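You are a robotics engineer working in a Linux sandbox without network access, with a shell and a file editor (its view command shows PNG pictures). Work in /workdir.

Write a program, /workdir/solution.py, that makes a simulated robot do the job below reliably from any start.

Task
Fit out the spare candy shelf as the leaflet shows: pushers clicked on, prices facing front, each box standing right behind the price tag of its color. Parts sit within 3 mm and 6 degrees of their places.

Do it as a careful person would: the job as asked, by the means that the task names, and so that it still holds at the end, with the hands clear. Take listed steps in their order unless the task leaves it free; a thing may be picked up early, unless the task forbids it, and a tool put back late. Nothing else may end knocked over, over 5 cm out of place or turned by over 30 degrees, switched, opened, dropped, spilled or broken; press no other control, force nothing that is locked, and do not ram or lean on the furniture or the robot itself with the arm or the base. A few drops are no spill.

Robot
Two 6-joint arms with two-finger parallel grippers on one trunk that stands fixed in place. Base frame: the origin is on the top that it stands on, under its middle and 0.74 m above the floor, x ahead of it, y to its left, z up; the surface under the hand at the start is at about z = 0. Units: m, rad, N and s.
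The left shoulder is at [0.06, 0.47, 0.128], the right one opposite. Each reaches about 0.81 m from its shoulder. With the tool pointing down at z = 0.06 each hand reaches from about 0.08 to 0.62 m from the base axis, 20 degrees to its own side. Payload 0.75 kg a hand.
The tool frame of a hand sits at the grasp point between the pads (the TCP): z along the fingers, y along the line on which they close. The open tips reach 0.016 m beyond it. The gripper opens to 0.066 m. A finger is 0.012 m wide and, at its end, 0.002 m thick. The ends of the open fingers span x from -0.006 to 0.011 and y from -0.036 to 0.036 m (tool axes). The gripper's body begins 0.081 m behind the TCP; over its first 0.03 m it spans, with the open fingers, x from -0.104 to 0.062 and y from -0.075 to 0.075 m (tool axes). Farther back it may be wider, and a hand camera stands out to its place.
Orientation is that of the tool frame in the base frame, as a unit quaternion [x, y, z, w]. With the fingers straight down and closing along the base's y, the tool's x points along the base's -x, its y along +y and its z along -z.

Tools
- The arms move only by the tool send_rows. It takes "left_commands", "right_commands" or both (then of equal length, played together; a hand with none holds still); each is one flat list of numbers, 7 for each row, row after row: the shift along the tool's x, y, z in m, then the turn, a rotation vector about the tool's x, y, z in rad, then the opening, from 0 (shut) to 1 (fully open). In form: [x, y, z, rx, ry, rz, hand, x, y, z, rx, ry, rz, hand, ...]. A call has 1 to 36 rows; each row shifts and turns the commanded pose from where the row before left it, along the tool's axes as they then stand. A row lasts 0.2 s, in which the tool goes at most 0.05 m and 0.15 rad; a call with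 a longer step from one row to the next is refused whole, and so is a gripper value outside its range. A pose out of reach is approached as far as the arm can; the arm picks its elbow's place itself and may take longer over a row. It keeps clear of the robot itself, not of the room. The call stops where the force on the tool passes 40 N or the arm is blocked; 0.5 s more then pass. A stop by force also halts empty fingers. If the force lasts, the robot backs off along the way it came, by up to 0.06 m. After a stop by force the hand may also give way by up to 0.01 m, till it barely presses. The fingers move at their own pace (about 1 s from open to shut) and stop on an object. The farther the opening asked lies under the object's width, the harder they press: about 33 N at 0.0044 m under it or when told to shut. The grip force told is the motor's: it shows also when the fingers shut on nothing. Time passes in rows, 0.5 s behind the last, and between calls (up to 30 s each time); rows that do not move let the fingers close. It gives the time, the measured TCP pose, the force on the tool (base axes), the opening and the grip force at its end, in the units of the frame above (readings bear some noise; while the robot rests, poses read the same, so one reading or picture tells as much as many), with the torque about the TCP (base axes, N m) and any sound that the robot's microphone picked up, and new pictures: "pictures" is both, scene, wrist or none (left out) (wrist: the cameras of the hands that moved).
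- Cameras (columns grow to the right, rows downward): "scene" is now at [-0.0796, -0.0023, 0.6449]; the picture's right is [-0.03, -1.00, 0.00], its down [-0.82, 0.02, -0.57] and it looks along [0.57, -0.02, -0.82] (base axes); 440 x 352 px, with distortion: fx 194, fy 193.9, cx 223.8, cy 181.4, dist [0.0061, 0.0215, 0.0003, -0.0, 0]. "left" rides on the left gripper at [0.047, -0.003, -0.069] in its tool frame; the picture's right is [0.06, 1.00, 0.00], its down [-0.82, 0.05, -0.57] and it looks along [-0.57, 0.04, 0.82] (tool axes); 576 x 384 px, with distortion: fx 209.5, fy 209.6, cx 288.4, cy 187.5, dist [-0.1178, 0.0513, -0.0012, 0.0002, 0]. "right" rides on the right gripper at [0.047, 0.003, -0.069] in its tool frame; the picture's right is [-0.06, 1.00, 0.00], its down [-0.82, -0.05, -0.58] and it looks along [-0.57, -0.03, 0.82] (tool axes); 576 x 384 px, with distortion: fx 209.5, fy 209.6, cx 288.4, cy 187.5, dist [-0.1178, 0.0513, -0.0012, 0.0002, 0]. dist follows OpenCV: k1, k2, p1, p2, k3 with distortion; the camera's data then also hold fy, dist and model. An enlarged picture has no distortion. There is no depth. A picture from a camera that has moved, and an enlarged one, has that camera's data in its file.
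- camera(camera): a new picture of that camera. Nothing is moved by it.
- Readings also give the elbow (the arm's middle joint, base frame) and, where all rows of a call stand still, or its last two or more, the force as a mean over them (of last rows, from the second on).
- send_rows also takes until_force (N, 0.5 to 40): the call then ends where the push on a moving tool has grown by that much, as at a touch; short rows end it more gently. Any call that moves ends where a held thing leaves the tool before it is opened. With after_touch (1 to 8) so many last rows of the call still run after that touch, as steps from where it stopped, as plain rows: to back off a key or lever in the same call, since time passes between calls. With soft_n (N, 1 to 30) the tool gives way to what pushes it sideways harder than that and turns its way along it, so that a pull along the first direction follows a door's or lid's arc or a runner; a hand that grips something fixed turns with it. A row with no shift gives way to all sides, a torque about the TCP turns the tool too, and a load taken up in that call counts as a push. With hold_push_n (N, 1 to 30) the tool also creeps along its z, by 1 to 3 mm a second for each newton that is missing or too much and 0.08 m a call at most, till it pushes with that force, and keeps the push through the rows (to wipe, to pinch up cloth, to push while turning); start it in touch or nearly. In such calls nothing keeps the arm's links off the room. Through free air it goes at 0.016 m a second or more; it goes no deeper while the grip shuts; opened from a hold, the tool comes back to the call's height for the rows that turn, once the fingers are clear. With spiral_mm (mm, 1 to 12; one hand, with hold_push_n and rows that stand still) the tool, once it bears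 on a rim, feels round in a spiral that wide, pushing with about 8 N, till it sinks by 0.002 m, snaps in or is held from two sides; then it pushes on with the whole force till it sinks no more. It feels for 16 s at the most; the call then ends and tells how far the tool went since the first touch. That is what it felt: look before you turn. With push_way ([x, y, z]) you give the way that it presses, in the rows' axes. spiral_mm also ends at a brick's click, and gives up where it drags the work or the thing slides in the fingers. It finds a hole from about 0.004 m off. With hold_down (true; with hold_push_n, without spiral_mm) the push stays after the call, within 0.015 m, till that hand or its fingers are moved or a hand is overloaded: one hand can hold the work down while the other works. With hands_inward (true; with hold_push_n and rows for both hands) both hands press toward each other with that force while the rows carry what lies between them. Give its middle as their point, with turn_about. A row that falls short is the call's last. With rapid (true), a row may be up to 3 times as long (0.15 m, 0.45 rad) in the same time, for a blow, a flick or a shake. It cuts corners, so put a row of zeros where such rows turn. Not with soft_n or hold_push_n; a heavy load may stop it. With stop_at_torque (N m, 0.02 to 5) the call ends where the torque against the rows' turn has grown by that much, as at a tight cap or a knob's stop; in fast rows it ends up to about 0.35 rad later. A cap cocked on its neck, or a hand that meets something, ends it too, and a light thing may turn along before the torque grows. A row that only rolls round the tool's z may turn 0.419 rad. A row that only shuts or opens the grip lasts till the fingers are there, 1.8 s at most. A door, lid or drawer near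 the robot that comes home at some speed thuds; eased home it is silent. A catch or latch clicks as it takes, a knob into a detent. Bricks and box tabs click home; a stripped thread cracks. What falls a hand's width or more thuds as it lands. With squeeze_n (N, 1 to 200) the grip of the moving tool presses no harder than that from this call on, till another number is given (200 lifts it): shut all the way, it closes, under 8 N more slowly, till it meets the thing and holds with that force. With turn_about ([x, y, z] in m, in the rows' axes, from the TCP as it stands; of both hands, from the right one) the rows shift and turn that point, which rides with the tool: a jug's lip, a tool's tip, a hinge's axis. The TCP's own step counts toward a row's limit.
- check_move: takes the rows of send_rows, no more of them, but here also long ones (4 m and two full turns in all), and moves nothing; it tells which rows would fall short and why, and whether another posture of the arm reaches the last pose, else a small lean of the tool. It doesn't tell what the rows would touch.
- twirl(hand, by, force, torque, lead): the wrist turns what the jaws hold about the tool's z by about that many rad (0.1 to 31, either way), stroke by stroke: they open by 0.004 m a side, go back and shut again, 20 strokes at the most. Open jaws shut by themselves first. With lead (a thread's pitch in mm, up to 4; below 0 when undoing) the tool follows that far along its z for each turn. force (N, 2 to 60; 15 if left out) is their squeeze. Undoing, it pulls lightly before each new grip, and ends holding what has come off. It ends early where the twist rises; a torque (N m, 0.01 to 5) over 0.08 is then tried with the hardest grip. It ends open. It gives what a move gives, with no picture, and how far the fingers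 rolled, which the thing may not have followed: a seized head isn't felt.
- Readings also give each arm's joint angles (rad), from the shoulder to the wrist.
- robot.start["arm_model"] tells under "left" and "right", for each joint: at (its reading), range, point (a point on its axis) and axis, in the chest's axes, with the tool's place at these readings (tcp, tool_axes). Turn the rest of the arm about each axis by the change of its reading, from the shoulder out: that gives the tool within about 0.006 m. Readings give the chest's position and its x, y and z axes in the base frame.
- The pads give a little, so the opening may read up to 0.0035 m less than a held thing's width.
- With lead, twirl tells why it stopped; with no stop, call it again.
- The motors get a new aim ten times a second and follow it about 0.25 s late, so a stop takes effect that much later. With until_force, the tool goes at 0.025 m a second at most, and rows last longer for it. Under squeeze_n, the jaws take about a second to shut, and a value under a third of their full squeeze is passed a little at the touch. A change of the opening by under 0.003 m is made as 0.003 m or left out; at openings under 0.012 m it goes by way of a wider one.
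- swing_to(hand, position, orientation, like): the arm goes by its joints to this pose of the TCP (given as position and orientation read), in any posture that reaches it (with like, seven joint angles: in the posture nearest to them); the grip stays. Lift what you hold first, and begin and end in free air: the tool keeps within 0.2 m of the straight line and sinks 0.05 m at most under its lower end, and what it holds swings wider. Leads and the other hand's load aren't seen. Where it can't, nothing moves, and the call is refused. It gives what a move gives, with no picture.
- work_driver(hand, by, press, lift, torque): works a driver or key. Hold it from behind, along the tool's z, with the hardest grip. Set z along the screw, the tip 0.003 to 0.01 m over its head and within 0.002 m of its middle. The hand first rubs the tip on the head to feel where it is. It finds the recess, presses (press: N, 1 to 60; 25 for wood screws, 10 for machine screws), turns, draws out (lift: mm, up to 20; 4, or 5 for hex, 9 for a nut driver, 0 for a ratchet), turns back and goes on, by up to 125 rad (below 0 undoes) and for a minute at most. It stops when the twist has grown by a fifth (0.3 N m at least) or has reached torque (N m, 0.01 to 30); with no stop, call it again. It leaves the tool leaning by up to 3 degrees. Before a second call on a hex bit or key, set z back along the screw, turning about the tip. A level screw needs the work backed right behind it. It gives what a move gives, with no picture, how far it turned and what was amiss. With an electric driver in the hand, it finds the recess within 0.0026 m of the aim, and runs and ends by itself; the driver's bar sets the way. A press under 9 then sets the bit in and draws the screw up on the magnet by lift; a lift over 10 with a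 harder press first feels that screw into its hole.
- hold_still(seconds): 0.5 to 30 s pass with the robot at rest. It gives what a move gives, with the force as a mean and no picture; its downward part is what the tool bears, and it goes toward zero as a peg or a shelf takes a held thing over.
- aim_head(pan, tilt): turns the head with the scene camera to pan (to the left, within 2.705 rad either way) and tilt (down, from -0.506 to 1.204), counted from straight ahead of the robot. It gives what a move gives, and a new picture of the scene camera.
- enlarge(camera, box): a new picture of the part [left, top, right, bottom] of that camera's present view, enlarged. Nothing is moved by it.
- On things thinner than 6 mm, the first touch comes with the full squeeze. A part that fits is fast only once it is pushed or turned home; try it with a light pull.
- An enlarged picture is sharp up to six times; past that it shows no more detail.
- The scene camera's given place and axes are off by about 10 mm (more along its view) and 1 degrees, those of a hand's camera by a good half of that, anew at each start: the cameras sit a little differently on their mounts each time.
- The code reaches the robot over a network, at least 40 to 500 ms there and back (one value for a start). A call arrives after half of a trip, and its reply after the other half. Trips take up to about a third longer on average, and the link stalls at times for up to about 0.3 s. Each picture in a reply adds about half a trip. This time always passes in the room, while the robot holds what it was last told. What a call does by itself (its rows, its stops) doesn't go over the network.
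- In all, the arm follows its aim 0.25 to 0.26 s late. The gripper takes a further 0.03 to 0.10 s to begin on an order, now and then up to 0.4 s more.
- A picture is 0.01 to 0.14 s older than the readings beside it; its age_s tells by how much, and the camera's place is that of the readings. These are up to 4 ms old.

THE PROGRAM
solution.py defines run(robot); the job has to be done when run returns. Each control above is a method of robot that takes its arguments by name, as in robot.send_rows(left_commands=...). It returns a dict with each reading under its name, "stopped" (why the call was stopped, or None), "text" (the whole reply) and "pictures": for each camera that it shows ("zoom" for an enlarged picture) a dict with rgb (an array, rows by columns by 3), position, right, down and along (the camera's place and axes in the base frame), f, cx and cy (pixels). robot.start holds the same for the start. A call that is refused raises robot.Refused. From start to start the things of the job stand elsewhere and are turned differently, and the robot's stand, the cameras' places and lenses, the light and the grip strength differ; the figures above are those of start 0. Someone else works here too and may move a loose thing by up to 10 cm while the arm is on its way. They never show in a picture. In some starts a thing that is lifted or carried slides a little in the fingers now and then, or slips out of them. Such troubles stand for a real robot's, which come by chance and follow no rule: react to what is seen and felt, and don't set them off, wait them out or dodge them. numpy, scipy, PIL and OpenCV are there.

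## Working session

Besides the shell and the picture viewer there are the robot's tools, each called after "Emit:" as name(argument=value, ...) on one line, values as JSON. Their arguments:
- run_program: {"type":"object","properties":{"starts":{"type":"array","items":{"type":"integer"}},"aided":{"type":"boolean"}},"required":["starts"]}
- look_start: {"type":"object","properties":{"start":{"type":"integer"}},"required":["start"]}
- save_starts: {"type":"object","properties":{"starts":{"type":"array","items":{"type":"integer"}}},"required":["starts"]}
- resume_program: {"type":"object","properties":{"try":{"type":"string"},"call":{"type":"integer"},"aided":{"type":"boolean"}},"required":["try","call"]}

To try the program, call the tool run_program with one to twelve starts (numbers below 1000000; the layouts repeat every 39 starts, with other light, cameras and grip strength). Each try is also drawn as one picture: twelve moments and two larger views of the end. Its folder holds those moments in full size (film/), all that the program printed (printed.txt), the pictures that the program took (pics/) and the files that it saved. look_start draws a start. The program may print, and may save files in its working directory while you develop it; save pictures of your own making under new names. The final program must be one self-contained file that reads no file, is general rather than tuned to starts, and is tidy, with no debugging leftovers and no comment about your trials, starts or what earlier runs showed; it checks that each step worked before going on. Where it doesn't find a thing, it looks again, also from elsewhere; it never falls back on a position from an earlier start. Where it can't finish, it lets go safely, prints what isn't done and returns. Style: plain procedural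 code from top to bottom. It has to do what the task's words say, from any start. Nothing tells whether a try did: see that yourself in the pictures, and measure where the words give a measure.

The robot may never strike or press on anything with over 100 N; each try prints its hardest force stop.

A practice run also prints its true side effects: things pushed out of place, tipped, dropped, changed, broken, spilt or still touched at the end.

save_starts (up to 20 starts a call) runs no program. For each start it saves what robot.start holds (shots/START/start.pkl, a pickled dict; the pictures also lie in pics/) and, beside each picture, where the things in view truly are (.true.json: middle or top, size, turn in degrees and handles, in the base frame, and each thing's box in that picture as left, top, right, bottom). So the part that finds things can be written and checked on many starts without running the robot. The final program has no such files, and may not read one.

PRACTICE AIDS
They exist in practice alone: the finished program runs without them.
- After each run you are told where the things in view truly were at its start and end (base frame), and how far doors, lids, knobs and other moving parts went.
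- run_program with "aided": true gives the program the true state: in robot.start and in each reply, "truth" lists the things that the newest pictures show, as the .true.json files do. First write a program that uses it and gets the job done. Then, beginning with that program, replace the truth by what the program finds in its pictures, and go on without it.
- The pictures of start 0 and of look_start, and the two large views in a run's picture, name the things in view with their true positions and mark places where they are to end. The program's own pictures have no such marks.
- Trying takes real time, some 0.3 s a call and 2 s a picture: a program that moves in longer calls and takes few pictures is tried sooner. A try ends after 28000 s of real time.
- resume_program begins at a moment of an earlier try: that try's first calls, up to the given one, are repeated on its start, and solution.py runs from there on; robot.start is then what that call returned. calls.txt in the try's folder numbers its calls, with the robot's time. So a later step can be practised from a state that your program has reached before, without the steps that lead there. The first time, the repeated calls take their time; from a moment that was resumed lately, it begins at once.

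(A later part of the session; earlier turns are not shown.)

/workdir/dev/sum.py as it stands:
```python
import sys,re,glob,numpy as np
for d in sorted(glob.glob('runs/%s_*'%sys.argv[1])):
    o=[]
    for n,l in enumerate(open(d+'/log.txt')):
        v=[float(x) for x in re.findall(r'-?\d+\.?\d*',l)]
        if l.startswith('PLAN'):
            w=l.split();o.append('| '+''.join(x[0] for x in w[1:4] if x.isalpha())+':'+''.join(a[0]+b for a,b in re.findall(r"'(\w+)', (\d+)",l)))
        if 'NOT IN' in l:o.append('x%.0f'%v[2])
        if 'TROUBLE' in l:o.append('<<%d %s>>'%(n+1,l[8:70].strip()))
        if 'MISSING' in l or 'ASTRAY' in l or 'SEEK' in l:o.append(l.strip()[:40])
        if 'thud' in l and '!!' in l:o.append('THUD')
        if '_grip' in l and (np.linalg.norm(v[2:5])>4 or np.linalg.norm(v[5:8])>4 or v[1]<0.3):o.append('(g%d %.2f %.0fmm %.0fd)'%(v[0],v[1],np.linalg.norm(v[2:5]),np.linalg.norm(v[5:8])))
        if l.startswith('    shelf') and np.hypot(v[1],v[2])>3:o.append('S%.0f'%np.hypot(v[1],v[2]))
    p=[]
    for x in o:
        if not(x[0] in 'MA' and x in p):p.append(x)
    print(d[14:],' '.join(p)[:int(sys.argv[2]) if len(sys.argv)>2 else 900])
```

```bash
cd /workdir && cat src/f_skills.py
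```

```text
# ---------------------------------------------------------------- ways to hold the parts (millimetres)

STAND_OFF = 0.06
LIFT = 0.07
PADS = np.array([0.002, 0, TIP / 2])


def pinches(closing, width, outward, tips, leans=range(-60, 61, 15), cost=0.0):
    """Grasps that close along one axis, with the fingertips at one of these places, coming from outward or leaning."""
    grasps = []
    for tip, lean, flip in itertools.product(tips, leans, (1, -1)):
        inward = -Rotation.from_rotvec(closing * lean * DEG).apply(outward)
        pose = frame(np.c_[np.cross(flip * closing, inward), flip * closing, inward], np.array(tip) * MM) @ shift(-0.002, 0, -TIP)
        grasps.append((pose, width * MM, cost + abs(lean) / 120))
    return grasps


def grasp_table(model, grasps, least_gap=0.001):
    poses, widths, costs = map(np.array, zip(*grasps))
    openings = np.minimum(widths + 0.012, OPENING)
    balls = moved(poses, np.array([hand_balls(opening) for opening in openings]))
    keep = (plane_distance(model['planes'], balls[..., :3]) - balls[..., 3]).min(1) > least_gap
    costs = costs + norm(apply(poses, [PADS])[:, 0] - model['middle'], axis=1) / 0.04
    return dict(poses=poses[keep], widths=widths[keep], openings=openings[keep], balls=balls[keep], costs=costs[keep])


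def both(grasps_on):
    return grasps_on(1) + grasps_on(-1)


DIVIDER_GRASPS = grasp_table(DIVIDER, pinches(Y, 3, Z, [(x, 0, 37) for x in (-50, -25, 0, 25, 50)])
                             + pinches(Y, 3, -Z, [(x, 0, 21) for x in (-35, 0, 35)])
                             + both(lambda s: pinches(Z, 58, s * Y, [(x, -s * 0.8, 29) for x in (-20, 0, 20)], [0], 2)))
PUSHER_GRASPS = grasp_table(PUSHER, pinches(X, 3.8, Z, [(-18.3, y, 45) for y in (-12, 0, 12)])
                            + both(lambda s: pinches(X, 3.8, s * Y, [(-18.3, s * 11, z) for z in (28, 48)]))
                            + pinches(Y, 30, X, [(-4, 0, 7)], range(-45, 46, 15), 0.5) + pinches(Y, 30, -Z, [(0, 0, 13)], cost=1)
                            + pinches(Y, 56, -X, [(-8, 0, 30)], cost=2))
TAG_GRASPS = grasp_table(TAGS['red'], pinches(X, 3, Z, [(0, y, z) for y in (-17, -9, 0, 9, 17) for z in (22, 26)], range(-56, 57, 8))
                         + pinches(X, 3, -Z, [(0, 0, 15)]) + both(lambda s: pinches(X, 3, s * Y, [(0, s * 9, 19)]))
                         + both(lambda s: pinches(Y, 50, s * X, [(-s * 0.8, 0, z) for z in (12, 19, 26)], [0], 2))
                         + both(lambda s: pinches(Z, 38, s * X, [(-s * 0.8, y, 19) for y in (-12, 0, 12)], [0], 2)))
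BOX_GRASPS = grasp_table(BOXES['red'], pinches(X, 26, Z, [(0, y, z) for y in (-12, 0, 12) for z in (66, 72)])
                         + pinches(X, 26, -Z, [(0, 0, 24)]) + both(lambda s: pinches(X, 26, s * Y, [(0, s * 6, z) for z in (26, 66)]))
                         + both(lambda s: pinches(Y, 62, s * X, [(-s * 7, 0, z) for z in (34, 46, 58)], (-30, 0, 30), 3)))

# For each kind, as heights over the shelf's foot: where it is carried in, meets its rim, is let go, rests, and how low it may be led.
# Its way in lists, for some heights, how far back it keeps, how far its front is tipped down and which point of it is steered.
# 'push' is the force that tells that it has come down; 'play' is how freely it can move once it is in its place.
KINDS = {
    'divider': dict(grasps=DIVIDER_GRASPS, turns=(0, np.pi), squeeze=200, push=4.5,
                    entry=0.088, rim=0.037, release=0.02, seat=0.005, lowest=0.019,
                    way=[(20, 1.7, 9, 0), (31, 0.8, 9, 0), (33.5, 0.6, 9, -96)],
                    tolerances=spread([0.6, 0.3, 1], [0.8, 0.8, 0.35]), play=spread([0.1, 0.1, 1], [0.05, 1, 0.05])),
    'pusher': dict(grasps=PUSHER_GRASPS, turns=(0,), squeeze=200, push=4.5,
                   entry=0.074, rim=0.016, release=0.009, seat=0.009, lowest=0.003, way=[(9, 0, 0, 0)],
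                   tolerances=spread([0.3, 0.3, 1], [0.7, 0.7, 0.8])),
    'tag': dict(grasps=TAG_GRASPS, turns=(0,), squeeze=200, push=6,
                entry=0.05, rim=0.02, release=0.008, seat=0.008, lowest=0.002, way=[(8, 0, 0, 0)],
                tolerances=spread([0.3, 0.35, 1], [0.7, 1.0, 0.5]), play=spread([0.3, 0.3, 0.7], [1, 3, 0.2])),
    'box': dict(grasps=BOX_GRASPS, turns=(0, np.pi), squeeze=9, push=3.5,
                entry=0.072, rim=0.0218, release=0.005, seat=0.005, lowest=0.0057, way=[(12, 0, 0, 0), (20, 2, 0, 0)],
                tolerances=spread([0.5, 0.5, 1.2], [0.8, 0.8, 0.8]), play=spread([3, 3, 0.02], [0.02, 0.02, 3])),
}


# ---------------------------------------------------------------- choosing the grasps

def awkwardness(q):
    return 0.25 / np.maximum(joint_room(q) + 0.1, 0.01)


def grasp_costs(world, arm, part, grasps, T, lift):
    """How awkward each grasp is with the part at the pose T; infinite where the hand can't come, go or lift."""
    tools = T @ grasps['poses']
    q = joints_for(arm, np.array([tools, tools @ shift(z=-STAND_OFF / 2), tools @ shift(z=-STAND_OFF), shift(z=lift) @ tools]))
    costs = np.full(len(tools), np.inf)
    planes, ground = obstacles(world, part), apply(T, part['model']['corners'])[:, 2].min()
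    for i in np.flatnonzero((joint_room(q).min(0) > 0.03) & (abs(q - q[0]).max((0, 2)) < 0.9)):
        balls = robot_balls(arm, q[:, i], grasps['openings'][i])
        gap = min(gap_to(planes, balls[:, :FINGER_BALLS], min(ground, TRAY_FLOOR) - 0.002).min(),
                  gap_to(planes, balls[:, FINGER_BALLS:], RIM).min() - 0.004, gap_to_robot(world, arm, balls, False).min() - 0.01)
        if gap > 0.001:
            costs[i] = grasps['costs'][i] + awkwardness(q[:, i]).max() + 0.003 / gap
    return costs


def on_way_in(kind, z):
    """The part's pose over its place when it is at the height z, and the point of it that is steered there."""
    heights, *columns = np.transpose(kind['way'])
    back, tip, steered = (np.interp(z / MM, heights, column) for column in columns)
    return shift(back * MM, 0, z) @ turn(1, -tip * DEG), shift(steered * MM)


def seat_pose(world, part, place):
    return world['shelf'] @ shift(*place, KINDS[part['kind']]['seat'])


def placing_costs(world, arm, part, grasps, place):
    """The cost of each grasp at the place, for each way round that the part fits there."""
    kind = KINDS[part['kind']]
    middle = shift(z=part['model']['middle'][2])
    T = seat_pose(world, part, place) @ middle @ frame(on_way_in(kind, kind['rim'])[0][:3, :3]) @ inv(middle)
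    return np.array([grasp_costs(world, arm, part, grasps, T @ turn(2, angle), kind['entry'] - kind['seat']) for angle in kind['turns']])


def present_grasp(arm):
    return grasp_table(arm['part']['model'], [(inv(arm['grip']), arm['held'], 0)], -1)


def sharing_costs(grasps, others):
    """For each two grasps, how awkward it is for both hands to hold the part at once."""
    if 'sharing' not in grasps:
        balls = others['balls'].astype(np.float32)
        gaps = np.array([ball_gap(balls, one) for one in grasps['balls'].astype(np.float32)])
        grasps['sharing'] = np.where(gaps > 0.004, 4 + 0.02 / np.maximum(gaps, 0.004), np.inf)
    return grasps['sharing']


MEETINGS = np.array([frame(R, place) for R in Rotation.random(900, 0).as_matrix()
                     for place in ((0.22, 0, 0.2), (0.3, 0, 0.2), (0.28, 0.08, 0.22), (0.28, -0.08, 0.22))])


def meeting(world, part, giver, held, taken):
    """Joint angles at which the giver offers the part, held by the tool pose held, for the other hand's grasp taken."""
    taker, grasps = world['arms'][OTHER[giver['hand']]], KINDS[part['kind']]['grasps']
    poses = MEETINGS @ shift(*-part['model']['middle'])
    tools = poses @ held, poses @ grasps['poses'][taken]
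    q = np.array([joints_for(arm, np.array([T, T @ shift(z=-STAND_OFF)])) for arm, T in zip((giver, taker), tools)])
    costs = awkwardness(q).max(1).sum(0) + sum(T[:, 2, 2] for T in tools) + 0.15 * abs(q[:, 0, :, 3]).sum(0)
    costs[(joint_room(q).min((0, 1)) < 0.15) | (abs(q[:, 0] - q[:, 1]).max((0, 2)) > 0.9)] = np.inf
    planes = obstacles(world, part)
    for i in np.argsort(costs)[:min(40, np.isfinite(costs).sum())]:
        mine, theirs = robot_balls(giver, q[0, :, i], 0.03), robot_balls(taker, q[1, :, i], 0.03)
        if (min(gap_to(planes, mine, RIM).min(), gap_to(planes, theirs, RIM).min(), gap_to_robot(world, giver, mine, False).min(),
                gap_to_robot(world, taker, theirs, False).min()) > 0.025
                and ball_gap(mine[:, FINGER_BALLS:], theirs[0, FINGER_BALLS:]).min() > 0.015):
            return q[0, 0, i]
    return None


def plan(world, part, place):
    """The cheapest chain of (hand, grasp) that takes the part from where it is to its place, with its cost."""
    arms, grasps, giver = world['arms'], KINDS[part['kind']]['grasps'], holder(world, part)
    last = {hand: placing_costs(world, arm, part, grasps, place).min(0) for hand, arm in arms.items()}
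    if giver:
        opening, first = present_grasp(giver), {giver['hand']: np.zeros(1)}
        direct = {giver['hand']: placing_costs(world, giver, part, opening, place).min(0) + 8 * giver['attempts']}
    else:
        opening, first = grasps, {hand: grasp_costs(world, arm, part, grasps, part['pose'], LIFT) + part['shunned'][hand]
                                  for hand, arm in arms.items()}
        direct = {hand: first[hand] + last[hand] for hand in HANDS}
    chains = [(costs.min(), [(hand, costs.argmin())]) for hand, costs in direct.items()]
    if min(chains)[0] > 9:
        passing = sharing_costs(grasps, grasps) + grasps['costs'][:, None] + 1
        rest, tails = last, {hand: [[(hand, j)] for j in range(len(passing))] for hand in HANDS}
        for _ in range(3):
            for hand in first:
                total = first[hand][:, None] + sharing_costs(opening, grasps) + rest[OTHER[hand]] + part['shunned'][OTHER[hand]]
                chains += [(total[i, j], [(hand, i)] + tails[OTHER[hand]][j])
                           for i, j in zip(*np.unravel_index(np.argsort(total, None)[:40], total.shape))]
            onward = {hand: passing + rest[OTHER[hand]] for hand in HANDS}
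            rest = {hand: onward[hand].min(1) for hand in HANDS}
            tails = {hand: [[(hand, j)] + tails[OTHER[hand]][k] for j, k in enumerate(onward[hand].argmin(1))] for hand in HANDS}
    for cost, chain in sorted(chains, key=lambda item: item[0]):
        if cost < np.inf and all(meeting(world, part, arms[hand], table['poses'][i], j) is not None
                                 for table, (hand, i), (_, j) in zip((opening, grasps, grasps), chain, chain[1:])):
            return cost, chain
    return np.inf, []


# ---------------------------------------------------------------- taking a part

IN_THE_HAND = spread([3, 1.2, 3], [1, 6, 1])


def rise(world, arm, height):
    """Goes straight up, as far as the arm reaches."""
    path = straight(arm, tool_pose(arm), shift(z=height) @ tool_pose(arm))
    count = np.cumprod(joint_room(path) > min(0, joint_room(path[0]) - 0.05)).sum()
    if count > 1:
        drive(world, arm, path[:count], 0.5)


def let_go(world, arm):
    """Opens the fingers a little and draws them back."""
    part = arm['part']
    if part:
        part['pose'], arm['part'] = part_pose(world, part), None
    set_grip(world, arm, min(arm['width'] + 0.013, OPENING))
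    slide(world, arm, tool_pose(arm) @ shift(z=-STAND_OFF))


def see_grip(world, arm, views):
    """Measures how the part sits in the hand, where it may have slid. True if it was seen."""
    model, others, tool = arm['part']['model'], obstacles(world, arm['part']), tool_pose(arm) @ shift(*PADS)
    expected = part_pose(world, arm['part'])
    longest = np.ptp(model['corners'], axis=0).argmax()
    starts = [expected @ shift(*np.eye(3)[longest] * far * MM) for far in (0, -6, 6, -12, 12)]
    starts += [tool @ shift(x, 0, z) @ turn(1, angle) @ inv(tool) @ expected
               for angle, x, z in itertools.product((0, -0.12, 0.12, -0.3, 0.3), (0, -0.008, 0.008), (0, 0.008))]
    results = []
    for start in starts:
        T = fit(model, start, views, others, belief(start, tool, IN_THE_HAND), (5, 3, 2, 1.2, 0.8, 0.6))[0]
        slid = norm(apply(T, model['corners']) - apply(expected, model['corners']), axis=1).mean()
        results = ranked(results + [(likeness(model, T, views, others) - 2 * slid, T)])
        if len(results) >= (5 if model is DIVIDER else 1) and results[0][0] > 0.55:
            break
    dbg(world, 'grip', arm['part'], results[0][1], views, f"like {results[0][0]:.2f} moved {st(inv(tool_pose(arm)) @ results[0][1] @ inv(arm['grip']))}")  #dbg
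    if results[0][0] > 0.25:
        arm['grip'] = inv(tool_pose(arm)) @ results[0][1]
    return results[0][0] > 0.25


def held_views(world, arm):
    corners = apply(part_pose(world, arm['part']), arm['part']['model']['corners'])
    return [look(world, camera, corners) for camera in (arm['hand'], 'scene')]


def show(world, arm):
    """Holds a part's faces up to the head in turn, until its print has been read."""
    part, poses = arm['part'], MEETINGS @ shift(*-arm['part']['model']['middle'])
    for side in (1, -1, 1, -1):
        q = joints_for(arm, poses @ inv(arm['grip']))
        facing = side * (unit(MEETINGS[:, :3, 3] - world['scene'][:3, 3]) * poses[:, :3, 0]).sum(1)
        costs = awkwardness(q) - 2 * facing + world['chance'].random(len(q))
        q = q[np.argsort(costs)[:30]]
        q = q[(joint_room(q) > 0.05) & (clearance(world, arm, q, False) > 0.03)]
        if len(q):
            travel(world, arm, q[0])
            views = held_views(world, arm)
            for view in views if see_grip(world, arm, views) else []:
                read_print(world, part, view)
        if not part['unread']:
            return
    raise RuntimeError(f"the print of the {part['name']} can't be made out")


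def put_down(world, arm):
    """Lays the held part down where it was taken from or in front of the shelf, as it will lie firmly if the hand can."""
    part, grasp = arm['part'], present_grasp(arm)
    poses = [shift(*spot, TRAY_FLOOR + 0.002) @ turn(2, angle) @ rest for rest in part['model']['rests'][::-1] + leaning_poses(part['model'])
             for spot in (part['origin'], (0.14, 0.1), (0.14, -0.1)) for angle in np.arange(0, 360, 30) * DEG]
    others = obstacles(world, part)
    for T in poses:
        if plane_distance(others, apply(T, part['model']['points'])).min() > 0.01 and grasp_costs(world, arm, part, grasp, T, LIFT)[0] < np.inf:
            travel(world, arm, joints_for(arm, shift(z=LIFT) @ T @ inv(arm['grip'])))
            slide(world, arm, T @ inv(arm['grip']), 0.3)
            let_go(world, arm)
            part.update(pose=None, fallen=True)
            return
    raise RuntimeError(f"there is no room to put the {part['name']} down")


def close_on(world, arm, part, index):
    """Steers the open fingers round a part by the hand's camera and shuts them. Gives the part's pose."""
    kind, model = KINDS[part['kind']], part['model']
    grasp, width = kind['grasps']['poses'][index], kind['grasps']['widths'][index]
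    pose, others = part_pose(world, part), obstacles(world, part)
    for back in (0.03, 0):
        views = [look(world, arm['hand'], apply(pose, model['corners']))]
        found = best_poses(model, [pose], views, others, spread(3, 2) if holder(world, part) else spread([5, 5, 2], [1, 1, 4]))
        dbg(world, 'take', part, found[0][1] if found else pose, views, f"like {found[0][0]:.2f} moved {st(inv(pose) @ found[0][1])}" if found else 'none')  #dbg
        if not found or found[0][0] < (0.28 if holder(world, part) else 0.4):
            raise RuntimeError(f"the {part['name']} is not where it was")
        pose = found[0][1]
        goal = pose @ grasp @ shift(z=-back)
        slide(world, arm, goal, 0.3)
        if norm(tool_pose(arm)[:3, 3] - goal[:3, 3]) > 0.008:
            raise RuntimeError(f"something is in the way of the fingers at the {part['name']}")
        settle(world, arm, np.eye(4), goal, spread([1.5, 0.8, 1.5], [1, 1.5, 0.8]))
    by_edges = width > 10 * np.ptp(model['corners'], axis=0).min()
    if by_edges:
        glide(world, arm, np.eye(4), goal @ shift(z=0.003), spread(1, 1))
    set_grip(world, arm, 0, squeeze_n=15 if by_edges else kind['squeeze'])
    note('   closed', arm['width'], st(inv(goal) @ tool_pose(arm)))  #dbg
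    if abs(arm['width'] - width + 0.001) > 0.0015 + 0.08 * width:
        raise RuntimeError(f"the fingers missed the {part['name']}")
    return pose


def take(world, arm, part, index):
    """Takes a part that stands free or that the other hand offers."""
    grasps, giver = KINDS[part['kind']]['grasps'], holder(world, part)
    grasp = grasps['poses'][index]
    stand_off = part_pose(world, part) @ grasp @ shift(z=-STAND_OFF)
    set_grip(world, arm, grasps['openings'][index])
    travel(world, arm, joints_for(arm, stand_off))
    try:
        pose = close_on(world, arm, part, index)
    except RuntimeError:
        part['shunned'][arm['hand']][index] += 1.5
        set_grip(world, arm, grasps['openings'][index])
        slide(world, arm, stand_off)
        raise
    grip = from_step(to_step(inv(tool_pose(arm)) @ pose @ grasp) * [1, 0, 1, 0, 1, 0]) @ inv(grasp)
    arm.update(part=part, grip=grip, held=arm['width'], attempts=0)
    if giver:
        giver['part'] = None
        let_go(world, giver)
    else:
        part['origin'] = apply(pose, [part['model']['middle']])[0, :2]
        rise(world, arm, LIFT)


# ---------------------------------------------------------------- setting a part into the shelf

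SIGHT_TURNS = np.array([turn(2, bearing) @ turn(1, np.pi / 2 + pitch) @ turn(2, roll) @ shift(z=-distance)
                        for bearing, pitch, roll, distance in itertools.product(np.arange(0, 360, 15) * DEG, np.array([25, 40, 55]) * DEG,
                                                                                np.arange(0, 360, 45) * DEG, (0.2, 0.27))])


def watch(world, arm, points, busy):
    """Takes the hand's camera to where it sees these points from another side than the head, clear of the busy balls."""
    middle = points.mean(0)
    aside = frame(Rotation.align_vectors([Z], [CLEAR_RAY])[0].as_matrix())
    cameras = shift(*middle) @ SIGHT_TURNS @ aside
    q = joints_for(arm, cameras @ inv(camera_mount(arm)))
    cameras, q = cameras[joint_room(q) > 0.1], q[joint_room(q) > 0.1]
    planes, balls = obstacles(world, world['arms'][OTHER[arm['hand']]]['part']), robot_balls(arm, q, OPENING)
    clear = (gap_to(planes, balls, RIM) > 0.03) & (gap_to_robot(world, arm, balls, False) > 0.03) & (ball_gap(balls[:, ::2], busy[::2]) > 0.04)
    choices = []
    for camera, joints, own in zip(cameras[clear], q[clear], balls[clear]):
        eye, local = camera[:3, 3], apply(inv(camera), points)
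        seen = (abs(local[:, 1]) < 0.85 * local[:, 2]) & ~behind_pieces(planes, eye, points, 0, 0.001)
        seen &= ~behind_balls(np.r_[busy, own[:FINGER_BALLS]], eye, points)
        apart = norm(np.cross(unit(eye - middle), unit(world['scene'][:3, 3] - middle)))
        choices.append((seen.mean() * (0.3 + apart) - 0.8 * norm(eye - middle) - 0.03 * norm(joints - arm['q']), joints))
    for _, joints in ranked(choices)[:6]:
        if route(world, arm, joints):
            set_grip(world, arm, OPENING)
            travel(world, arm, joints)
            return


def shelf_views(world, points):
    """Views of these points from the head and the hands, each placed exactly by the shelf that it shows."""
    shelf, others = world['shelf'], obstacles(world)[len(SHELF['planes']):]
    prior = belief(shelf, shift(*points.mean(0)), spread(2, 0.4))
    views = []
    for camera in ['scene'] + [hand for hand, arm in world['arms'].items() if norm(arm['q'] - PARKED) > 0.2]:
        view = look(world, camera, points, 0.035)
        T, share, _ = fit(SHELF, shelf, [view], others, prior, (3, 2, 1.2, 0.8, 0.6))
        note('    view', camera, '%.2f' % share, st(inv(shift(*points.mean(0))) @ T @ inv(shelf) @ shift(*points.mean(0))))  #dbg
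        if share > 0.25:
            view['T'] = shelf @ inv(T) @ view['T']
            views.append(view)
    return views


def height(arm):
    return (tool_pose(arm) @ arm['grip'])[2, 3]


def lower(world, arm, kind, site):
    """Lowers the held part in small steps along its way in, until it is down or something bears it."""
    forces, heights = [], []
    while len(heights) < 45 and height(arm) > kind['lowest']:
        pose, steered = on_way_in(kind, max(height(arm) - 0.0022, kind['lowest'] - 0.0007))
        reply = glide(world, arm, arm['grip'] @ steered, site @ pose @ steered, kind['tolerances'] * [1, 1, 0.7, 2, 2, 2])
        forces.append(reply[arm['hand'] + '_mean force'][2])
        heights.append(height(arm))
        note('     lower', st(inv(site @ pose @ steered) @ tool_pose(arm) @ arm['grip'] @ steered)[[0, 1, 3, 4, 5]], 'z %.1f' % (1000 * height(arm)), np.array(reply[arm['hand'] + '_mean force']), extra(reply))  #dbg
        limit = kind['push'] if heights[-1] < kind['release'] + 0.004 else 4.5
        if forces[-1] > max(forces[:2]) + limit or (len(heights) > 8 and heights[-9] - heights[-1] < 0.0008):
            return


def press_home(world, arm):
    """Pushes harder and harder from the fingertips toward the stud, until the pusher snaps on."""
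    for newtons in (10, 15, 20, 25, 29, 33, 36):
        if 'snap' in world['heard']:
            return
        stud = (arm['grip'] @ shift(z=0.004))[:3, 3]
        torques = jacobian(arm['hand'], arm['q'], shift(*stud))[:3].T @ (newtons * unit(stud - PADS - 0.012 * arm['grip'][:3, 2]))
        reply = command(world, arm, np.array([arm['q'] + torques / STIFFNESS] * 4))
        note('     press', newtons, st(inv(world['shelf']) @ tool_pose(arm) @ arm['grip']), reply[arm['hand'] + '_mean force'], extra(reply))  #dbg


def is_down(world, arm, place, slack):
    """Is the held part where it can be let go, with all of its lower corners down?"""
    kind, corners = KINDS[arm['part']['kind']], arm['part']['model']['corners']
    miss = inv(world['shelf'] @ shift(*place) @ on_way_in(kind, kind['release'])[0]) @ part_pose(world, arm['part'])
    return norm(miss[:2, 3]) < slack and norm(to_step(miss)[3:]) < 3.5 * DEG and apply(miss, corners[corners[:, 2] == 0])[:, 2].max() < 0.0027


def check_place(world, part, views, slack, guesses=()):
    """Counts a part as loose again unless the views show it at its place, a tag with its price to the front."""
    model, seat, others = part['model'], part['pose'], obstacles(world, part)
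    middle = shift(*model['middle'])
    score, T = best_poses(model, [seat, *guesses], views, others, KINDS[part['kind']]['play'], 0)[0]
    miss = to_step(inv(seat @ middle) @ T @ middle)
    dbg(world, 'done' if guesses else 'stock', part, T, views if guesses else [], f"like {score:.2f} off {st(from_step(miss))}")  #dbg
    bands = print_bands(model, T, views[0], others) if views and part['kind'] == 'tag' else None
    if score < 0.3:
        part.update(place=None, pose=None, fallen=True)
    elif norm(miss[:3]) > slack or norm(miss[3:]) > 5.5 * DEG:
        part.update(place=None, pose=T)
    elif bands is not None and bands[1] > PLAIN + 0.03:
        part.update(place=None, pose=T, unread=True)
    if not part['place']: note('   ASTRAY', part['name'])  #dbg


def measure(world, arm, place):
    """Sees where the shelf stands and how the part sits in the hand."""
    part = arm['part']
    follow_shelf(world)
    corners = part['model']['corners']
    return see_grip(world, arm, shelf_views(world, np.r_[apply(part_pose(world, part), corners), apply(seat_pose(world, part, place), corners)]))


def hover(world, arm, place):
    """Takes the held part up to where it is carried in, and from there lines it up just over its rim."""
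    kind, site = KINDS[arm['part']['kind']], world['shelf'] @ shift(*place)
    if height(arm) < kind['entry'] - 0.01:
        rise(world, arm, kind['entry'] - height(arm))
    slide(world, arm, site @ on_way_in(kind, kind['entry'] - 0.004)[0] @ inv(arm['grip']), 0.3)
    pose, steered = on_way_in(kind, kind['rim'] + 0.009)
    line_up(world, arm, arm['grip'] @ steered, site @ pose @ steered, kind['tolerances'] * [3, 3, 2, 1, 1, 1], -0.012 * Z)
    measure(world, arm, place)


FEELERS = np.array([(0, 0), (0, 0), (0.3, 0.3), (-0.3, -0.3), (0, 0), (0.3, -0.5), (-0.3, 0.5), (0, 0),
                    (0, 0), (0.7, 0.2), (-0.7, -0.2), (0, -0.8)]) * MM


def feel_in(world, arm, part, place):
    """Lowers the part till it sits. Where it comes down on a rim, it is lifted a little and tried a hair aside."""
    kind, askew = KINDS[part['kind']], False
    for count, feeler in enumerate(FEELERS):
        if askew or count % 4 == 0:
            hover(world, arm, place)
        site = world['shelf'] @ shift(*place + feeler)
        lower(world, arm, kind, site)
        if part['kind'] == 'pusher':
            if height(arm) < kind['release'] + 0.004:
                press_home(world, arm)
                relax(world, arm)
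            if 'snap' in world['heard']:
                return
        elif height(arm) < kind['release'] + 0.004:
            relax(world, arm)
            if measure(world, arm, place) and is_down(world, arm, place, 0.0013 if part['kind'] == 'box' and count < 3 else 0.0024):
                return
        note('   NOT IN', st(inv(seat_pose(world, part, place)) @ part_pose(world, part)))  #dbg
        lifted = site @ shift(z=0.007) @ on_way_in(kind, height(arm))[0]
        settle(world, arm, arm['grip'], lifted, kind['tolerances'] * [3, 3, 1.5, 2, 2, 2])
        measure(world, arm, place)
        askew = missed(arm, arm['grip'], lifted, kind['tolerances'])[3:].max() > 3.5
    raise RuntimeError(f"the {part['name']} doesn't go in")


def set_in(world, arm, part, place):
    """Carries the held part over its place, sets it in while the other hand watches, and lets go."""
    kind, model = KINDS[part['kind']], part['model']
    arm['attempts'] += 1
    arm['grip'] = arm['grip'] @ turn(2, kind['turns'][placing_costs(world, arm, part, present_grasp(arm), place).argmin()])
    entry = world['shelf'] @ shift(*place) @ on_way_in(kind, kind['entry'])[0]
    over, seat = (shift(z=z - kind['entry']) @ entry for z in (kind['rim'] + 0.009, kind['seat']))
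    travel(world, arm, joints_for(arm, entry @ inv(arm['grip'])))
    busy = robot_balls(arm, joints_for(arm, np.array([entry, seat]) @ inv(arm['grip']))).reshape(-1, 4)
    watch(world, world['arms'][OTHER[arm['hand']]], apply(over, model['points'][model['points'][:, 2] < 0.02][::5]), busy)
    measure(world, arm, place)
    world['heard'] = ''
    try:
        feel_in(world, arm, part, place)
    except RuntimeError:
        if part['kind'] != 'pusher' or 'snap' not in world['heard']:
            raise
    released, arm['part'] = part_pose(world, part), None
    part.update(place=place, pose=seat_pose(world, part, place), fallen=False)
    let_go(world, arm)
    rise(world, arm, 0.04)
    if part['kind'] != 'pusher':
        follow_shelf(world)
        check_place(world, part, shelf_views(world, apply(part['pose'], model['corners'])), 0.0026, [released])
```

```bash
cd /workdir && cat src/g_main.py src/z_debug.py
```

```text
# ---------------------------------------------------------------- the job

HEAD_AIMS = ((0, 0.95), (0.15, 0.9), (-0.15, 0.9), (0, 0.8))
TRIES = 9


def new_part(name, kind, model):
    """'place' is where on the shelf the part has been set; 'shunned' holds extra costs of grasps that have failed."""
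    shunned = {hand: np.zeros(len(KINDS[kind]['grasps']['poses'])) for hand in HANDS}
    return dict(name=name, kind=kind, model=model, pose=None, place=None, fallen=False, unread=False, backdrop=None, shunned=shunned)


def get_bearings(world):
    """Finds the shelf and reads the leaflet, turning the head if need be. Gives the lanes' colours."""
    for arm in world['arms'].values():
        drive(world, arm, [arm['q'], PARKED])
    for pan, tilt in HEAD_AIMS:
        world.update(scene=camera_place(world['robot'].aim_head(pan=pan, tilt=tilt)['pictures']['scene']), shelf=None, leaflet=None)
        view = table_view(world)
        seen = find_shelf(world, view, spread(15, 2))
        if seen is not None:
            world['shelf'] = level(seen)
            view['T'] = world['scene'] = world['shelf'] @ inv(seen) @ world['scene']
            world['leaflet'] = find_leaflet(world, view)
            colours = read_leaflet(world)
            note(colours, st(inv(world['shelf']) @ world['leaflet']))  #dbg
            if colours:
                return colours
    raise RuntimeError('the shelf or its leaflet is not to be seen')


def list_steps(world, colours):
    """The leaflet's steps: the parts that will do for each, and its place on the shelf."""
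    dividers = [new_part('divider', 'divider', DIVIDER) for _ in GUIDES]
    pushers = [new_part('pusher', 'pusher', PUSHER) for _ in LANES]
    tags = [new_part(f'{colour} price tag', 'tag', TAGS[colour]) for colour in colours]
    boxes = [new_part(f'{colour} box', 'box', BOXES[colour]) for colour in colours]
    world['parts'] = dividers + pushers + tags + boxes
    return ([(dividers, (0, y * MM)) for y in GUIDES] + [(pushers, (STUD_X * MM, y * MM)) for y in LANES]
            + [([tag], (HOLDER_X * MM, y * MM)) for tag, y in zip(tags, LANES)]
            + [([box], (BOX_X * MM, y * MM)) for box, y in zip(boxes, LANES)])


def open_steps(steps):
    return [(candidates, place) for candidates, place in steps if all(part['place'] != place for part in candidates)]


def take_stock(world):
    """With the arms out of the way, checks the parts that have been set in and finds the others."""
    park(world)
    follow_shelf(world)
    view = look(world, 'scene', apply(world['shelf'], SHELF['corners']), 0.03)
    for part in world['parts']:
        if part['place'] and part['kind'] != 'pusher':
            check_place(world, part, [view], 0.0035)
    view = table_view(world)
    survey(world, view)
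    dbg_survey(world, view)  #dbg
    for part in world['parts']:
        if part['pose'] is None:
            seek(world, part, view)


def fit_one(world, candidates, place):
    """Takes one of the candidates to the place: one that is in a hand or has fallen, else the handiest."""
    loose = [part for part in candidates if part['pose'] is not None and not part['place']]
    if not loose:
        raise RuntimeError(f"the {candidates[0]['name']} is not to be seen")
    held = [part for part in loose if holder(world, part)]
    in_the_way = [part for part in loose if part['fallen'] or norm(part['pose'][:3, 3] - seat_pose(world, part, place)[:3, 3]) < 0.03]
    cost, chain, part = min([(*plan(world, part, place), part) for part in held or in_the_way or loose], key=lambda item: item[0])
    note('PLAN', part['name'], '%.1f' % cost, [(h, int(i)) for h, i in chain], CLOCK[0])  #dbg
    if not chain:
        if held:
            put_down(world, holder(world, part))
        part.update(pose=None, backdrop=None)
        raise RuntimeError(f"no way was found to take the {part['name']} to its place")
    for hand, index in chain[len(held):]:
        giver = holder(world, part)
        if giver and part['unread']:
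            break
        if giver:
            q = meeting(world, part, giver, inv(giver['grip']), index)
            if q is None:
                raise RuntimeError(f"no place was found to pass the {part['name']} from hand to hand")
            travel(world, giver, q)
            see_grip(world, giver, held_views(world, giver))
        take(world, world['arms'][hand], part, index)
    if part['unread']:
        show(world, holder(world, part))
    else:
        set_in(world, holder(world, part), part, place)


def draw_back(world):
    for arm in world['arms'].values():
        if tool_pose(arm)[2, 3] < 0.14:
            rise(world, arm, 0.15 - tool_pose(arm)[2, 3])


def work(world, steps):
    """Does the first step that is still open, over and over, till none is left or one has been tried too often."""
    tries = {place: 0 for _, place in steps}
    while max(tries.values()) < TRIES:
        try:
            draw_back(world)
            if not any(arm['part'] for arm in world['arms'].values()):
                take_stock(world)
            if not open_steps(steps):
                return
            fit_one(world, *open_steps(steps)[0])
        except world['troubles'] as trouble:
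            print('Trying again:', trouble)
            note('TROUBLE', trouble, CLOCK, '' if isinstance(trouble, RuntimeError) else __import__('traceback').format_exc())  #dbg
        tries[(open_steps(steps) or steps[::-1])[0][1]] += 1


def clear_hands(world):
    """Puts down what the hands still hold and takes them out of the way."""
    for _ in range(3):
        try:
            draw_back(world)
            for arm in world['arms'].values():
                if arm['part']:
                    put_down(world, arm)
            park(world)
            return
        except world['troubles'] as trouble:
            print('The hands are not clear yet:', trouble)


def run(robot):
    robot = Spy(robot)  #dbg
    world = dict(robot=robot, arms={hand: new_arm(hand, robot.start) for hand in HANDS}, shelf=None, leaflet=None, parts=[],
                 heard='', chance=np.random.default_rng(0), troubles=(RuntimeError, ValueError, robot.Refused))
    steps = []
    try:
        steps = list_steps(world, get_bearings(world))
        survey(world, table_view(world))
        for arm in world['arms'].values():
            if not any(calibrate(world, arm, first) for first in (0, 3, 7)):
                raise RuntimeError(f"the {arm['hand']} hand's camera doesn't find the shelf")
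        work(world, steps)
    except world['troubles'] as trouble:
        print('Giving up:', trouble)
        note('TROUBLE', __import__('traceback').format_exc())  #dbg
    clear_hands(world)
    undone = [candidates[0]['name'] for candidates, _ in open_steps(steps)] if steps else ['everything']
    print('Not done: ' + ', '.join(undone) if undone else 'The shelf is fitted out.')


import pickle
from PIL import Image
np.set_printoptions(precision=1, suppress=True, linewidth=200)
CLOCK = [0, 0]
def note(*a):
    with open('log.txt', 'a') as f: print(*a, file=f)
def st(T):
    s = to_step(T); return np.r_[s[:3] * 1000, s[3:] / DEG]
def extra(reply):
    return {k: v for k, v in reply.items() if not (k.startswith(('left_', 'right_', 'chest', 'head', 'left joints', 'right joints')) or k in ('stopped', 'text', 'clock', 'truth', 'pictures'))} or ''
class Spy:
    def __init__(self, robot): self.robot = robot; self.start = robot.start; self.Refused = robot.Refused
    def __getattr__(self, name):
        def call(**k):
            r = getattr(self.robot, name)(**k); CLOCK[0] = r.get('clock', CLOCK[0]); CLOCK[1] += 1
            if name == 'send_rows' and (r['stopped'] or extra(r)): note('  !! call', CLOCK[1], CLOCK[0], r['stopped'], extra(r))
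            return r
        return call
def draw(model, T, view, others=(), img=None):
    if img is None: img = view['rgb'].astype(np.uint8)
    e = seen_edges(model, T, view, others)
    if len(e['uv']) < 2: return img
    off, q = find_edges(model, view, e, 2)
    for uv, o, qq in zip(e['uv'], off, q):
        c = (0, 255, 0) if qq > 0.3 and abs(o) < 1 else (255, 255, 0) if qq > 0.3 else (255, 0, 255)
        cv2.circle(img, tuple(np.round(uv * 16).astype(int).tolist()), 12, c, -1, cv2.LINE_AA, 4)
    return img
def dbg(world, tag, part, T, views, text):
    name = '%04d_%s' % (CLOCK[1], tag)
    note('  ', name, part['name'], text, CLOCK[0])
    if not views: return
    ims = [draw(part['model'], T, v, obstacles(world, part)) for v in views]
    Image.fromarray(np.hstack([np.pad(i, ((0, 384 - len(i)), (0, 0), (0, 0))) if len(i) <= 384 else i for i in ims])).save(name + '.jpg', quality=90)
    pickle.dump(dict(T=T, kind=part['kind'], colour=part['model']['colour'], shelf=world['shelf'], others=obstacles(world, part), rest=obstacles(world)[len(SHELF['planes']):],
                     arms={h: {k: v for k, v in a.items() if k != 'part'} | dict(holds=a['part'] is part) for h, a in world['arms'].items()},
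                     views=[dict(rgb=v['rgb'].astype(np.uint8), f=v['f'], centre=v['centre'], T=v['T'], balls=v['balls']) for v in views]), open(name + '.pkl', 'wb'))
def dbg_survey(world, view):
    img = draw(LEAFLET, world['leaflet'], view)
    for p in world['parts']:
        if p['pose'] is None: note('  MISSING', p['name'])
        else: img = draw(p['model'], part_pose(world, p), view, obstacles(world, p), img)
    Image.fromarray(img).save('%04d_survey.jpg' % CLOCK[1], quality=90)
    pickle.dump(dict(shelf=world['shelf'], leaflet=world['leaflet'], parts=[(p['name'], p['pose'], p['place']) for p in world['parts']],
                     view=dict(rgb=view['rgb'].astype(np.uint8), f=view['f'], centre=view['centre'], T=view['T'], balls=view['balls'])), open('%04d_survey.pkl' % CLOCK[1], 'wb'))
```

Emit:
run_program(starts=[50,21,7])

```text
start 50: the program ran to its end; ended at 1386 s after 845 calls; force stops 0; side effects: none; picture: runs/016_start50/film.png
truly, at the start (base frame, m): lane divider middle [0.364, 0.338, 0.033], turned -106.0 degrees; lane divider middle [0.349, 0.285, 0.033], turned -106.0 degrees; red price tag middle [0.393, -0.236, 0.023], turned -89.0 degrees; raisin box middle [0.307, -0.343, 0.05], turned -89.0 degrees; green price tag middle [0.217, -0.24, 0.023], turned -89.0 degrees; mint box middle [0.375, -0.317, 0.05], turned -131.0 degrees; yellow price tag middle [0.305, -0.238, 0.023], turned -89.0 degrees; fruit chew box middle [0.22, -0.345, 0.05], turned -89.0 degrees; lane pusher middle [0.233, 0.237, 0.022], turned 73.0 degrees; lane pusher middle [0.319, 0.195, 0.022], turned 72.0 degrees; lane pusher middle [0.382, 0.175, 0.022], turned -105.0 degrees; spare candy shelf middle [0.312, 0.002, 0.03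], turned -102.0 degrees; divider tray middle [0.343, 0.261, 0.009], turned -106.0 degrees; candy tray middle [0.306, -0.293, 0.007], turned -89.0 degrees; candy shelf leaflet middle [0.604, 0.246, 0.133], turned -102.0 degrees
truly, at the end (base frame, m): lane divider middle [0.298, -0.037, 0.034], turned 78.0 degrees; lane divider middle [0.315, 0.042, 0.034], turned 78.0 degrees; red price tag middle [0.219, 0.104, 0.027], turned -102.0 degrees; raisin box middle [0.241, 0.099, 0.051], turned -101.0 degrees; green price tag middle [0.202, 0.024, 0.027], turned -102.0 degrees; mint box middle [0.224, 0.021, 0.051], turned -104.0 degrees; yellow price tag middle [0.185, -0.055, 0.027], turned -103.0 degrees; fruit chew box middle [0.207, -0.059, 0.051], turned -103.0 degrees; lane pusher middle [0.347, -0.089, 0.041], turned -102.0 degrees; lane pusher middle [0.381, 0.07, 0.041], turned -102.0 degrees; lane pusher middle [0.364, -0.009, 0.041], turned -102.0 degrees; candy tray middle [0.306, -0.293, 0.007], turned -89.0 degrees; divider tray middle [0.343, 0.262, 0.009], turned -105.0 degrees
The shelf is fitted out.

start 21: the program ran to its end; ended at 1319 s after 840 calls; force stops 0; side effects: none; picture: runs/016_start21/film.png
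truly, at the start (base frame, m): lane divider middle [0.311, 0.436, 0.033], turned -91.0 degrees; lane divider middle [0.31, 0.381, 0.033], turned -91.0 degrees; red price tag middle [0.486, -0.21, 0.023], turned -103.0 degrees; raisin box middle [0.36, -0.307, 0.05], turned -146.0 degrees; green price tag middle [0.314, -0.17, 0.023], turned -103.0 degrees; mint box middle [0.452, -0.32, 0.05], turned 4.0 degrees; yellow price tag middle [0.4, -0.19, 0.023], turned -103.0 degrees; fruit chew box middle [0.291, -0.272, 0.05], turned -103.0 degrees; lane pusher middle [0.218, 0.303, 0.036], turned -91.0 degrees; lane pusher middle [0.289, 0.294, 0.022], turned 165.0 degrees; lane pusher middle [0.373, 0.3, 0.022], turned 98.0 degrees; spare candy shelf middle [0.34, 0.064, 0.03], turned -89.0 degrees; divider tray middle [0.31, 0.356, 0.009], turned -91.0 degrees; candy tray middle [0.388, -0.243, 0.007], turned -103.0 degrees; candy shelf leaflet middle [0.568, 0.37, 0.133], turned -89.0 degrees
truly, at the end (base frame, m): lane divider middle [0.335, 0.023, 0.034], turned 91.0 degrees; lane divider middle [0.333, 0.104, 0.034], turned 91.0 degrees; red price tag middle [0.226, 0.143, 0.027], turned -88.0 degrees; raisin box middle [0.25, 0.143, 0.051], turned 92.0 degrees; green price tag middle [0.228, 0.06, 0.027], turned -89.0 degrees; mint box middle [0.25, 0.061, 0.051], turned 92.0 degrees; yellow price tag middle [0.23, -0.02, 0.027], turned -89.0 degrees; fruit chew box middle [0.253, -0.02, 0.051], turned -88.0 degrees; lane pusher middle [0.391, 0.146, 0.041], turned -89.0 degrees; lane pusher middle [0.393, 0.065, 0.041], turned -89.0 degrees; lane pusher middle [0.395, -0.016, 0.041], turned -89.0 degrees; divider tray middle [0.309, 0.357, 0.009],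 turned -91.0 degrees; candy tray middle [0.387, -0.243, 0.007], turned -103.0 degrees; candy shelf leaflet middle [0.568, 0.37, 0.133], turned -89.0 degrees
Trying again: the pusher is not where it was
The shelf is fitted out.

start 7: the program ran to its end; ended at 1103 s after 920 calls; force stops 0; side effects: none; picture: runs/016_start7/film.png
truly, at the start (base frame, m): lane divider middle [0.369, 0.296, 0.033], turned -97.0 degrees; lane divider middle [0.363, 0.242, 0.033], turned -97.0 degrees; red price tag middle [0.433, -0.335, 0.023], turned -98.0 degrees; raisin box middle [0.331, -0.427, 0.05], turned -98.0 degrees; green price tag middle [0.259, -0.311, 0.023], turned -98.0 degrees; mint box middle [0.435, -0.433, 0.05], turned 178.0 degrees; yellow price tag middle [0.346, -0.323, 0.023], turned -98.0 degrees; fruit chew box middle [0.244, -0.415, 0.05], turned -98.0 degrees; lane pusher middle [0.264, 0.173, 0.036], turned -97.0 degrees; lane pusher middle [0.351, 0.163, 0.036], turned -97.0 degrees; lane pusher middle [0.439, 0.152, 0.036], turned -97.0 degrees; divider tray middle [0.36, 0.217, 0.009], turned -97.0 degrees; spare candy shelf middle [0.36, -0.072, 0.03], turned -96.0 degrees; candy tray middle [0.338, -0.377, 0.007], turned -98.0 degrees; candy shelf leaflet middle [0.627, 0.2, 0.133], turned -96.0 degrees
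truly, at the end (base frame, m): lane divider middle [0.359, -0.031, 0.034], turned 84.0 degrees; lane divider middle [0.349, -0.112, 0.034], turned -96.0 degrees; red price tag middle [0.257, 0.021, 0.027], turned -97.0 degrees; raisin box middle [0.279, 0.019, 0.051], turned -97.0 degrees; green price tag middle [0.248, -0.06, 0.027], turned -96.0 degrees; mint box middle [0.271, -0.062, 0.051], turned -98.0 degrees; yellow price tag middle [0.238, -0.141, 0.027], turned -96.0 degrees; fruit chew box middle [0.259, -0.143, 0.051], turned -97.0 degrees; lane pusher middle [0.403, -0.159, 0.041], turned -95.0 degrees; lane pusher middle [0.412, -0.078, 0.041], turned -97.0 degrees; lane pusher middle [0.421, 0.002, 0.041], turned -97.0 degrees; candy tray middle [0.338, -0.377, 0.007], turned -98.0 degrees; divider tray middle [0.36, 0.218, 0.009], turned -97.0 degrees
The shelf is fitted out.
```

```bash
cd /workdir && python3 dev/sum.py 016 1500; ls runs/016_start50 | head -80; ls runs/016_start50/film
```

```text
21 MISSING green box SEEK green box [ 475.6 -373.2   20. ] | d:l34 | d:l34 (g145 0.63 12mm 2d) | p:l26 | p:l117r48 <<161 the pusher is not where it was [461.7, 265]>> | p:l116r48 | p:l116r29 x5 | rpt:r231 (g434 0.85 5mm 2d) | gpt:r165 | ypt:r135 | rb:r5 x-0 | gb:r42 x0 | yb:r45 x4
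50 | d:l34 (g83 0.51 6mm 1d) | d:l34 (g151 0.62 5mm 1d) | p:l117r49 | p:l116r29 | p:l117r27 | rpt:r167 | gpt:r165 | ypt:r165 x10 x9 | rb:r49 x0 | gb:r45 | yb:r45 x-0
7 | d:l36 (g77 0.44 10mm 2d) | d:l16 (g135 0.59 5mm 1d) | p:l25 | p:l23 | p:r13 | rpt:r135 | gpt:r133 x10 | ypt:r133 | rb:r47 x0 | gb:r44 (g635 0.50 6mm 2d) x-0 x-0 x1 ASTRAY green box | gb:r45 x-0 x0 | yb:r45 x0 x0 x-0
0065_survey.jpg
0065_survey.pkl
0068_take.jpg
0068_take.pkl
0070_take.jpg
0070_take.pkl
0083_grip.jpg
0083_grip.pkl
0091_grip.jpg
0091_grip.pkl
0114_grip.jpg
0114_grip.pkl
0121_done.jpg
0121_done.pkl
0132_survey.jpg
0132_survey.pkl
0135_take.jpg
0135_take.pkl
0137_take.jpg
0137_take.pkl
0151_grip.jpg
0151_grip.pkl
0159_grip.jpg
0159_grip.pkl
0179_grip.jpg
0179_grip.pkl
0186_done.jpg
0186_done.pkl
0197_survey.jpg
0197_survey.pkl
0200_take.jpg
0200_take.pkl
0203_take.jpg
0203_take.pkl
0209_grip.jpg
0209_grip.pkl
0212_take.jpg
0212_take.pkl
0215_take.jpg
0215_take.pkl
0227_grip.jpg
0227_grip.pkl
0241_grip.jpg
0241_grip.pkl
0268_survey.jpg
0268_survey.pkl
0271_take.jpg
0271_take.pkl
0275_take.jpg
0275_take.pkl
0282_grip.jpg
0282_grip.pkl
0285_take.jpg
0285_take.pkl
0289_take.jpg
0289_take.pkl
0301_grip.jpg
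0301_grip.pkl
0309_grip.jpg
0309_grip.pkl
0340_survey.jpg
0340_survey.pkl
0343_take.jpg
0343_take.pkl
0345_take.jpg
0345_take.pkl
0351_grip.jpg
0351_grip.pkl
0354_take.jpg
0354_take.pkl
0359_take.jpg
0359_take.pkl
0373_grip.jpg
0373_grip.pkl
0382_grip.jpg
0382_grip.pkl
0410_survey.jpg
0410_survey.pkl
0413_take.jpg
0413_take.pkl
00_0s.png
01_48s.png
02_107s.png
03_164s.png
04_231s.png
05_327s.png
06_504s.png
07_696s.png
08_862s.png
09_1008s.png
10_1244s.png
11_1386s.png
```

View /workdir/runs/016_start50/film.png

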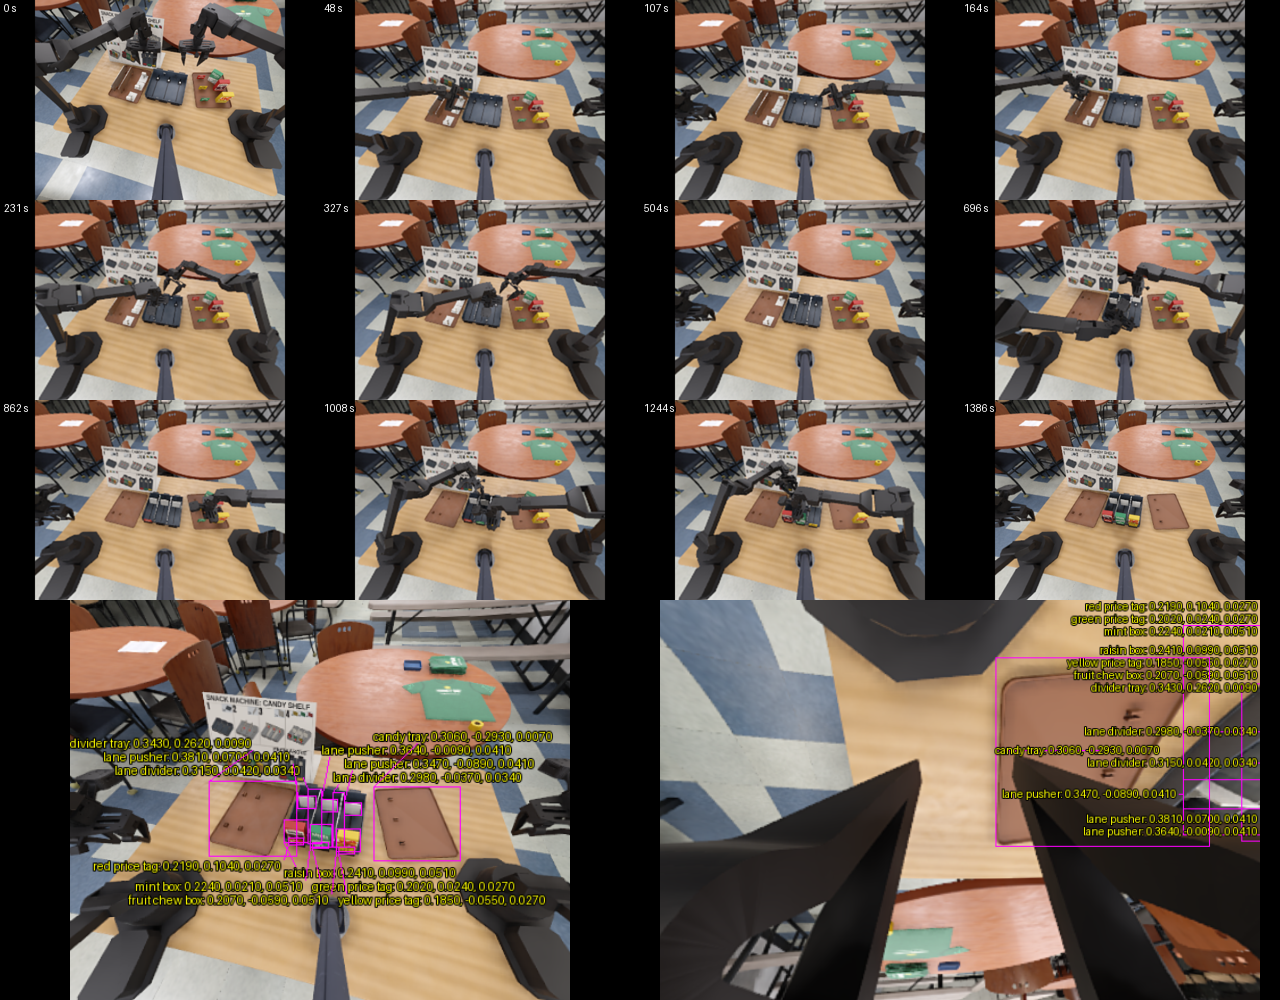

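```bash
cd /workdir && ls runs/016_start50 | grep -v -E "jpg|pkl"; cat > dev/ends.py <<'E'
import sys, glob, pickle, numpy as np, cv2
from PIL import Image
run=sys.argv[1]; ims=[]
for d in sorted(glob.glob(f'runs/{run}_start*')):
    f=sorted(glob.glob(d+'/pics/*zoom*.png'))
    # the last take_stock: shelf view, shelf view, six table tiles
    im=np.array(Image.open(f[-7]).convert('RGB'))
    cv2.putText(im,d.split('start')[1],(5,25),0,0.9,(255,0,255),2)
    ims.append(im)
c=min(4,len(ims))
while len(ims)%c: ims.append(ims[0]*0)
Image.fromarray(np.vstack([np.hstack(ims[i:i+c]) for i in range(0,len(ims),c)])).save('/tmp/ends.png')
E
python3 dev/ends.py 016; ls runs/016_start50/pics | tail -20
```

```text
calls.txt
film
film.png
log.txt
pics
printed.txt
solution.py
891_zoom.json
891_zoom.png
892_zoom.json
892_zoom.png
896_zoom.json
896_zoom.png
897_zoom.json
897_zoom.png
898_zoom.json
898_zoom.png
899_zoom.json
899_zoom.png
900_zoom.json
900_zoom.png
901_zoom.json
901_zoom.png
902_zoom.json
902_zoom.png
903_zoom.json
903_zoom.png
```

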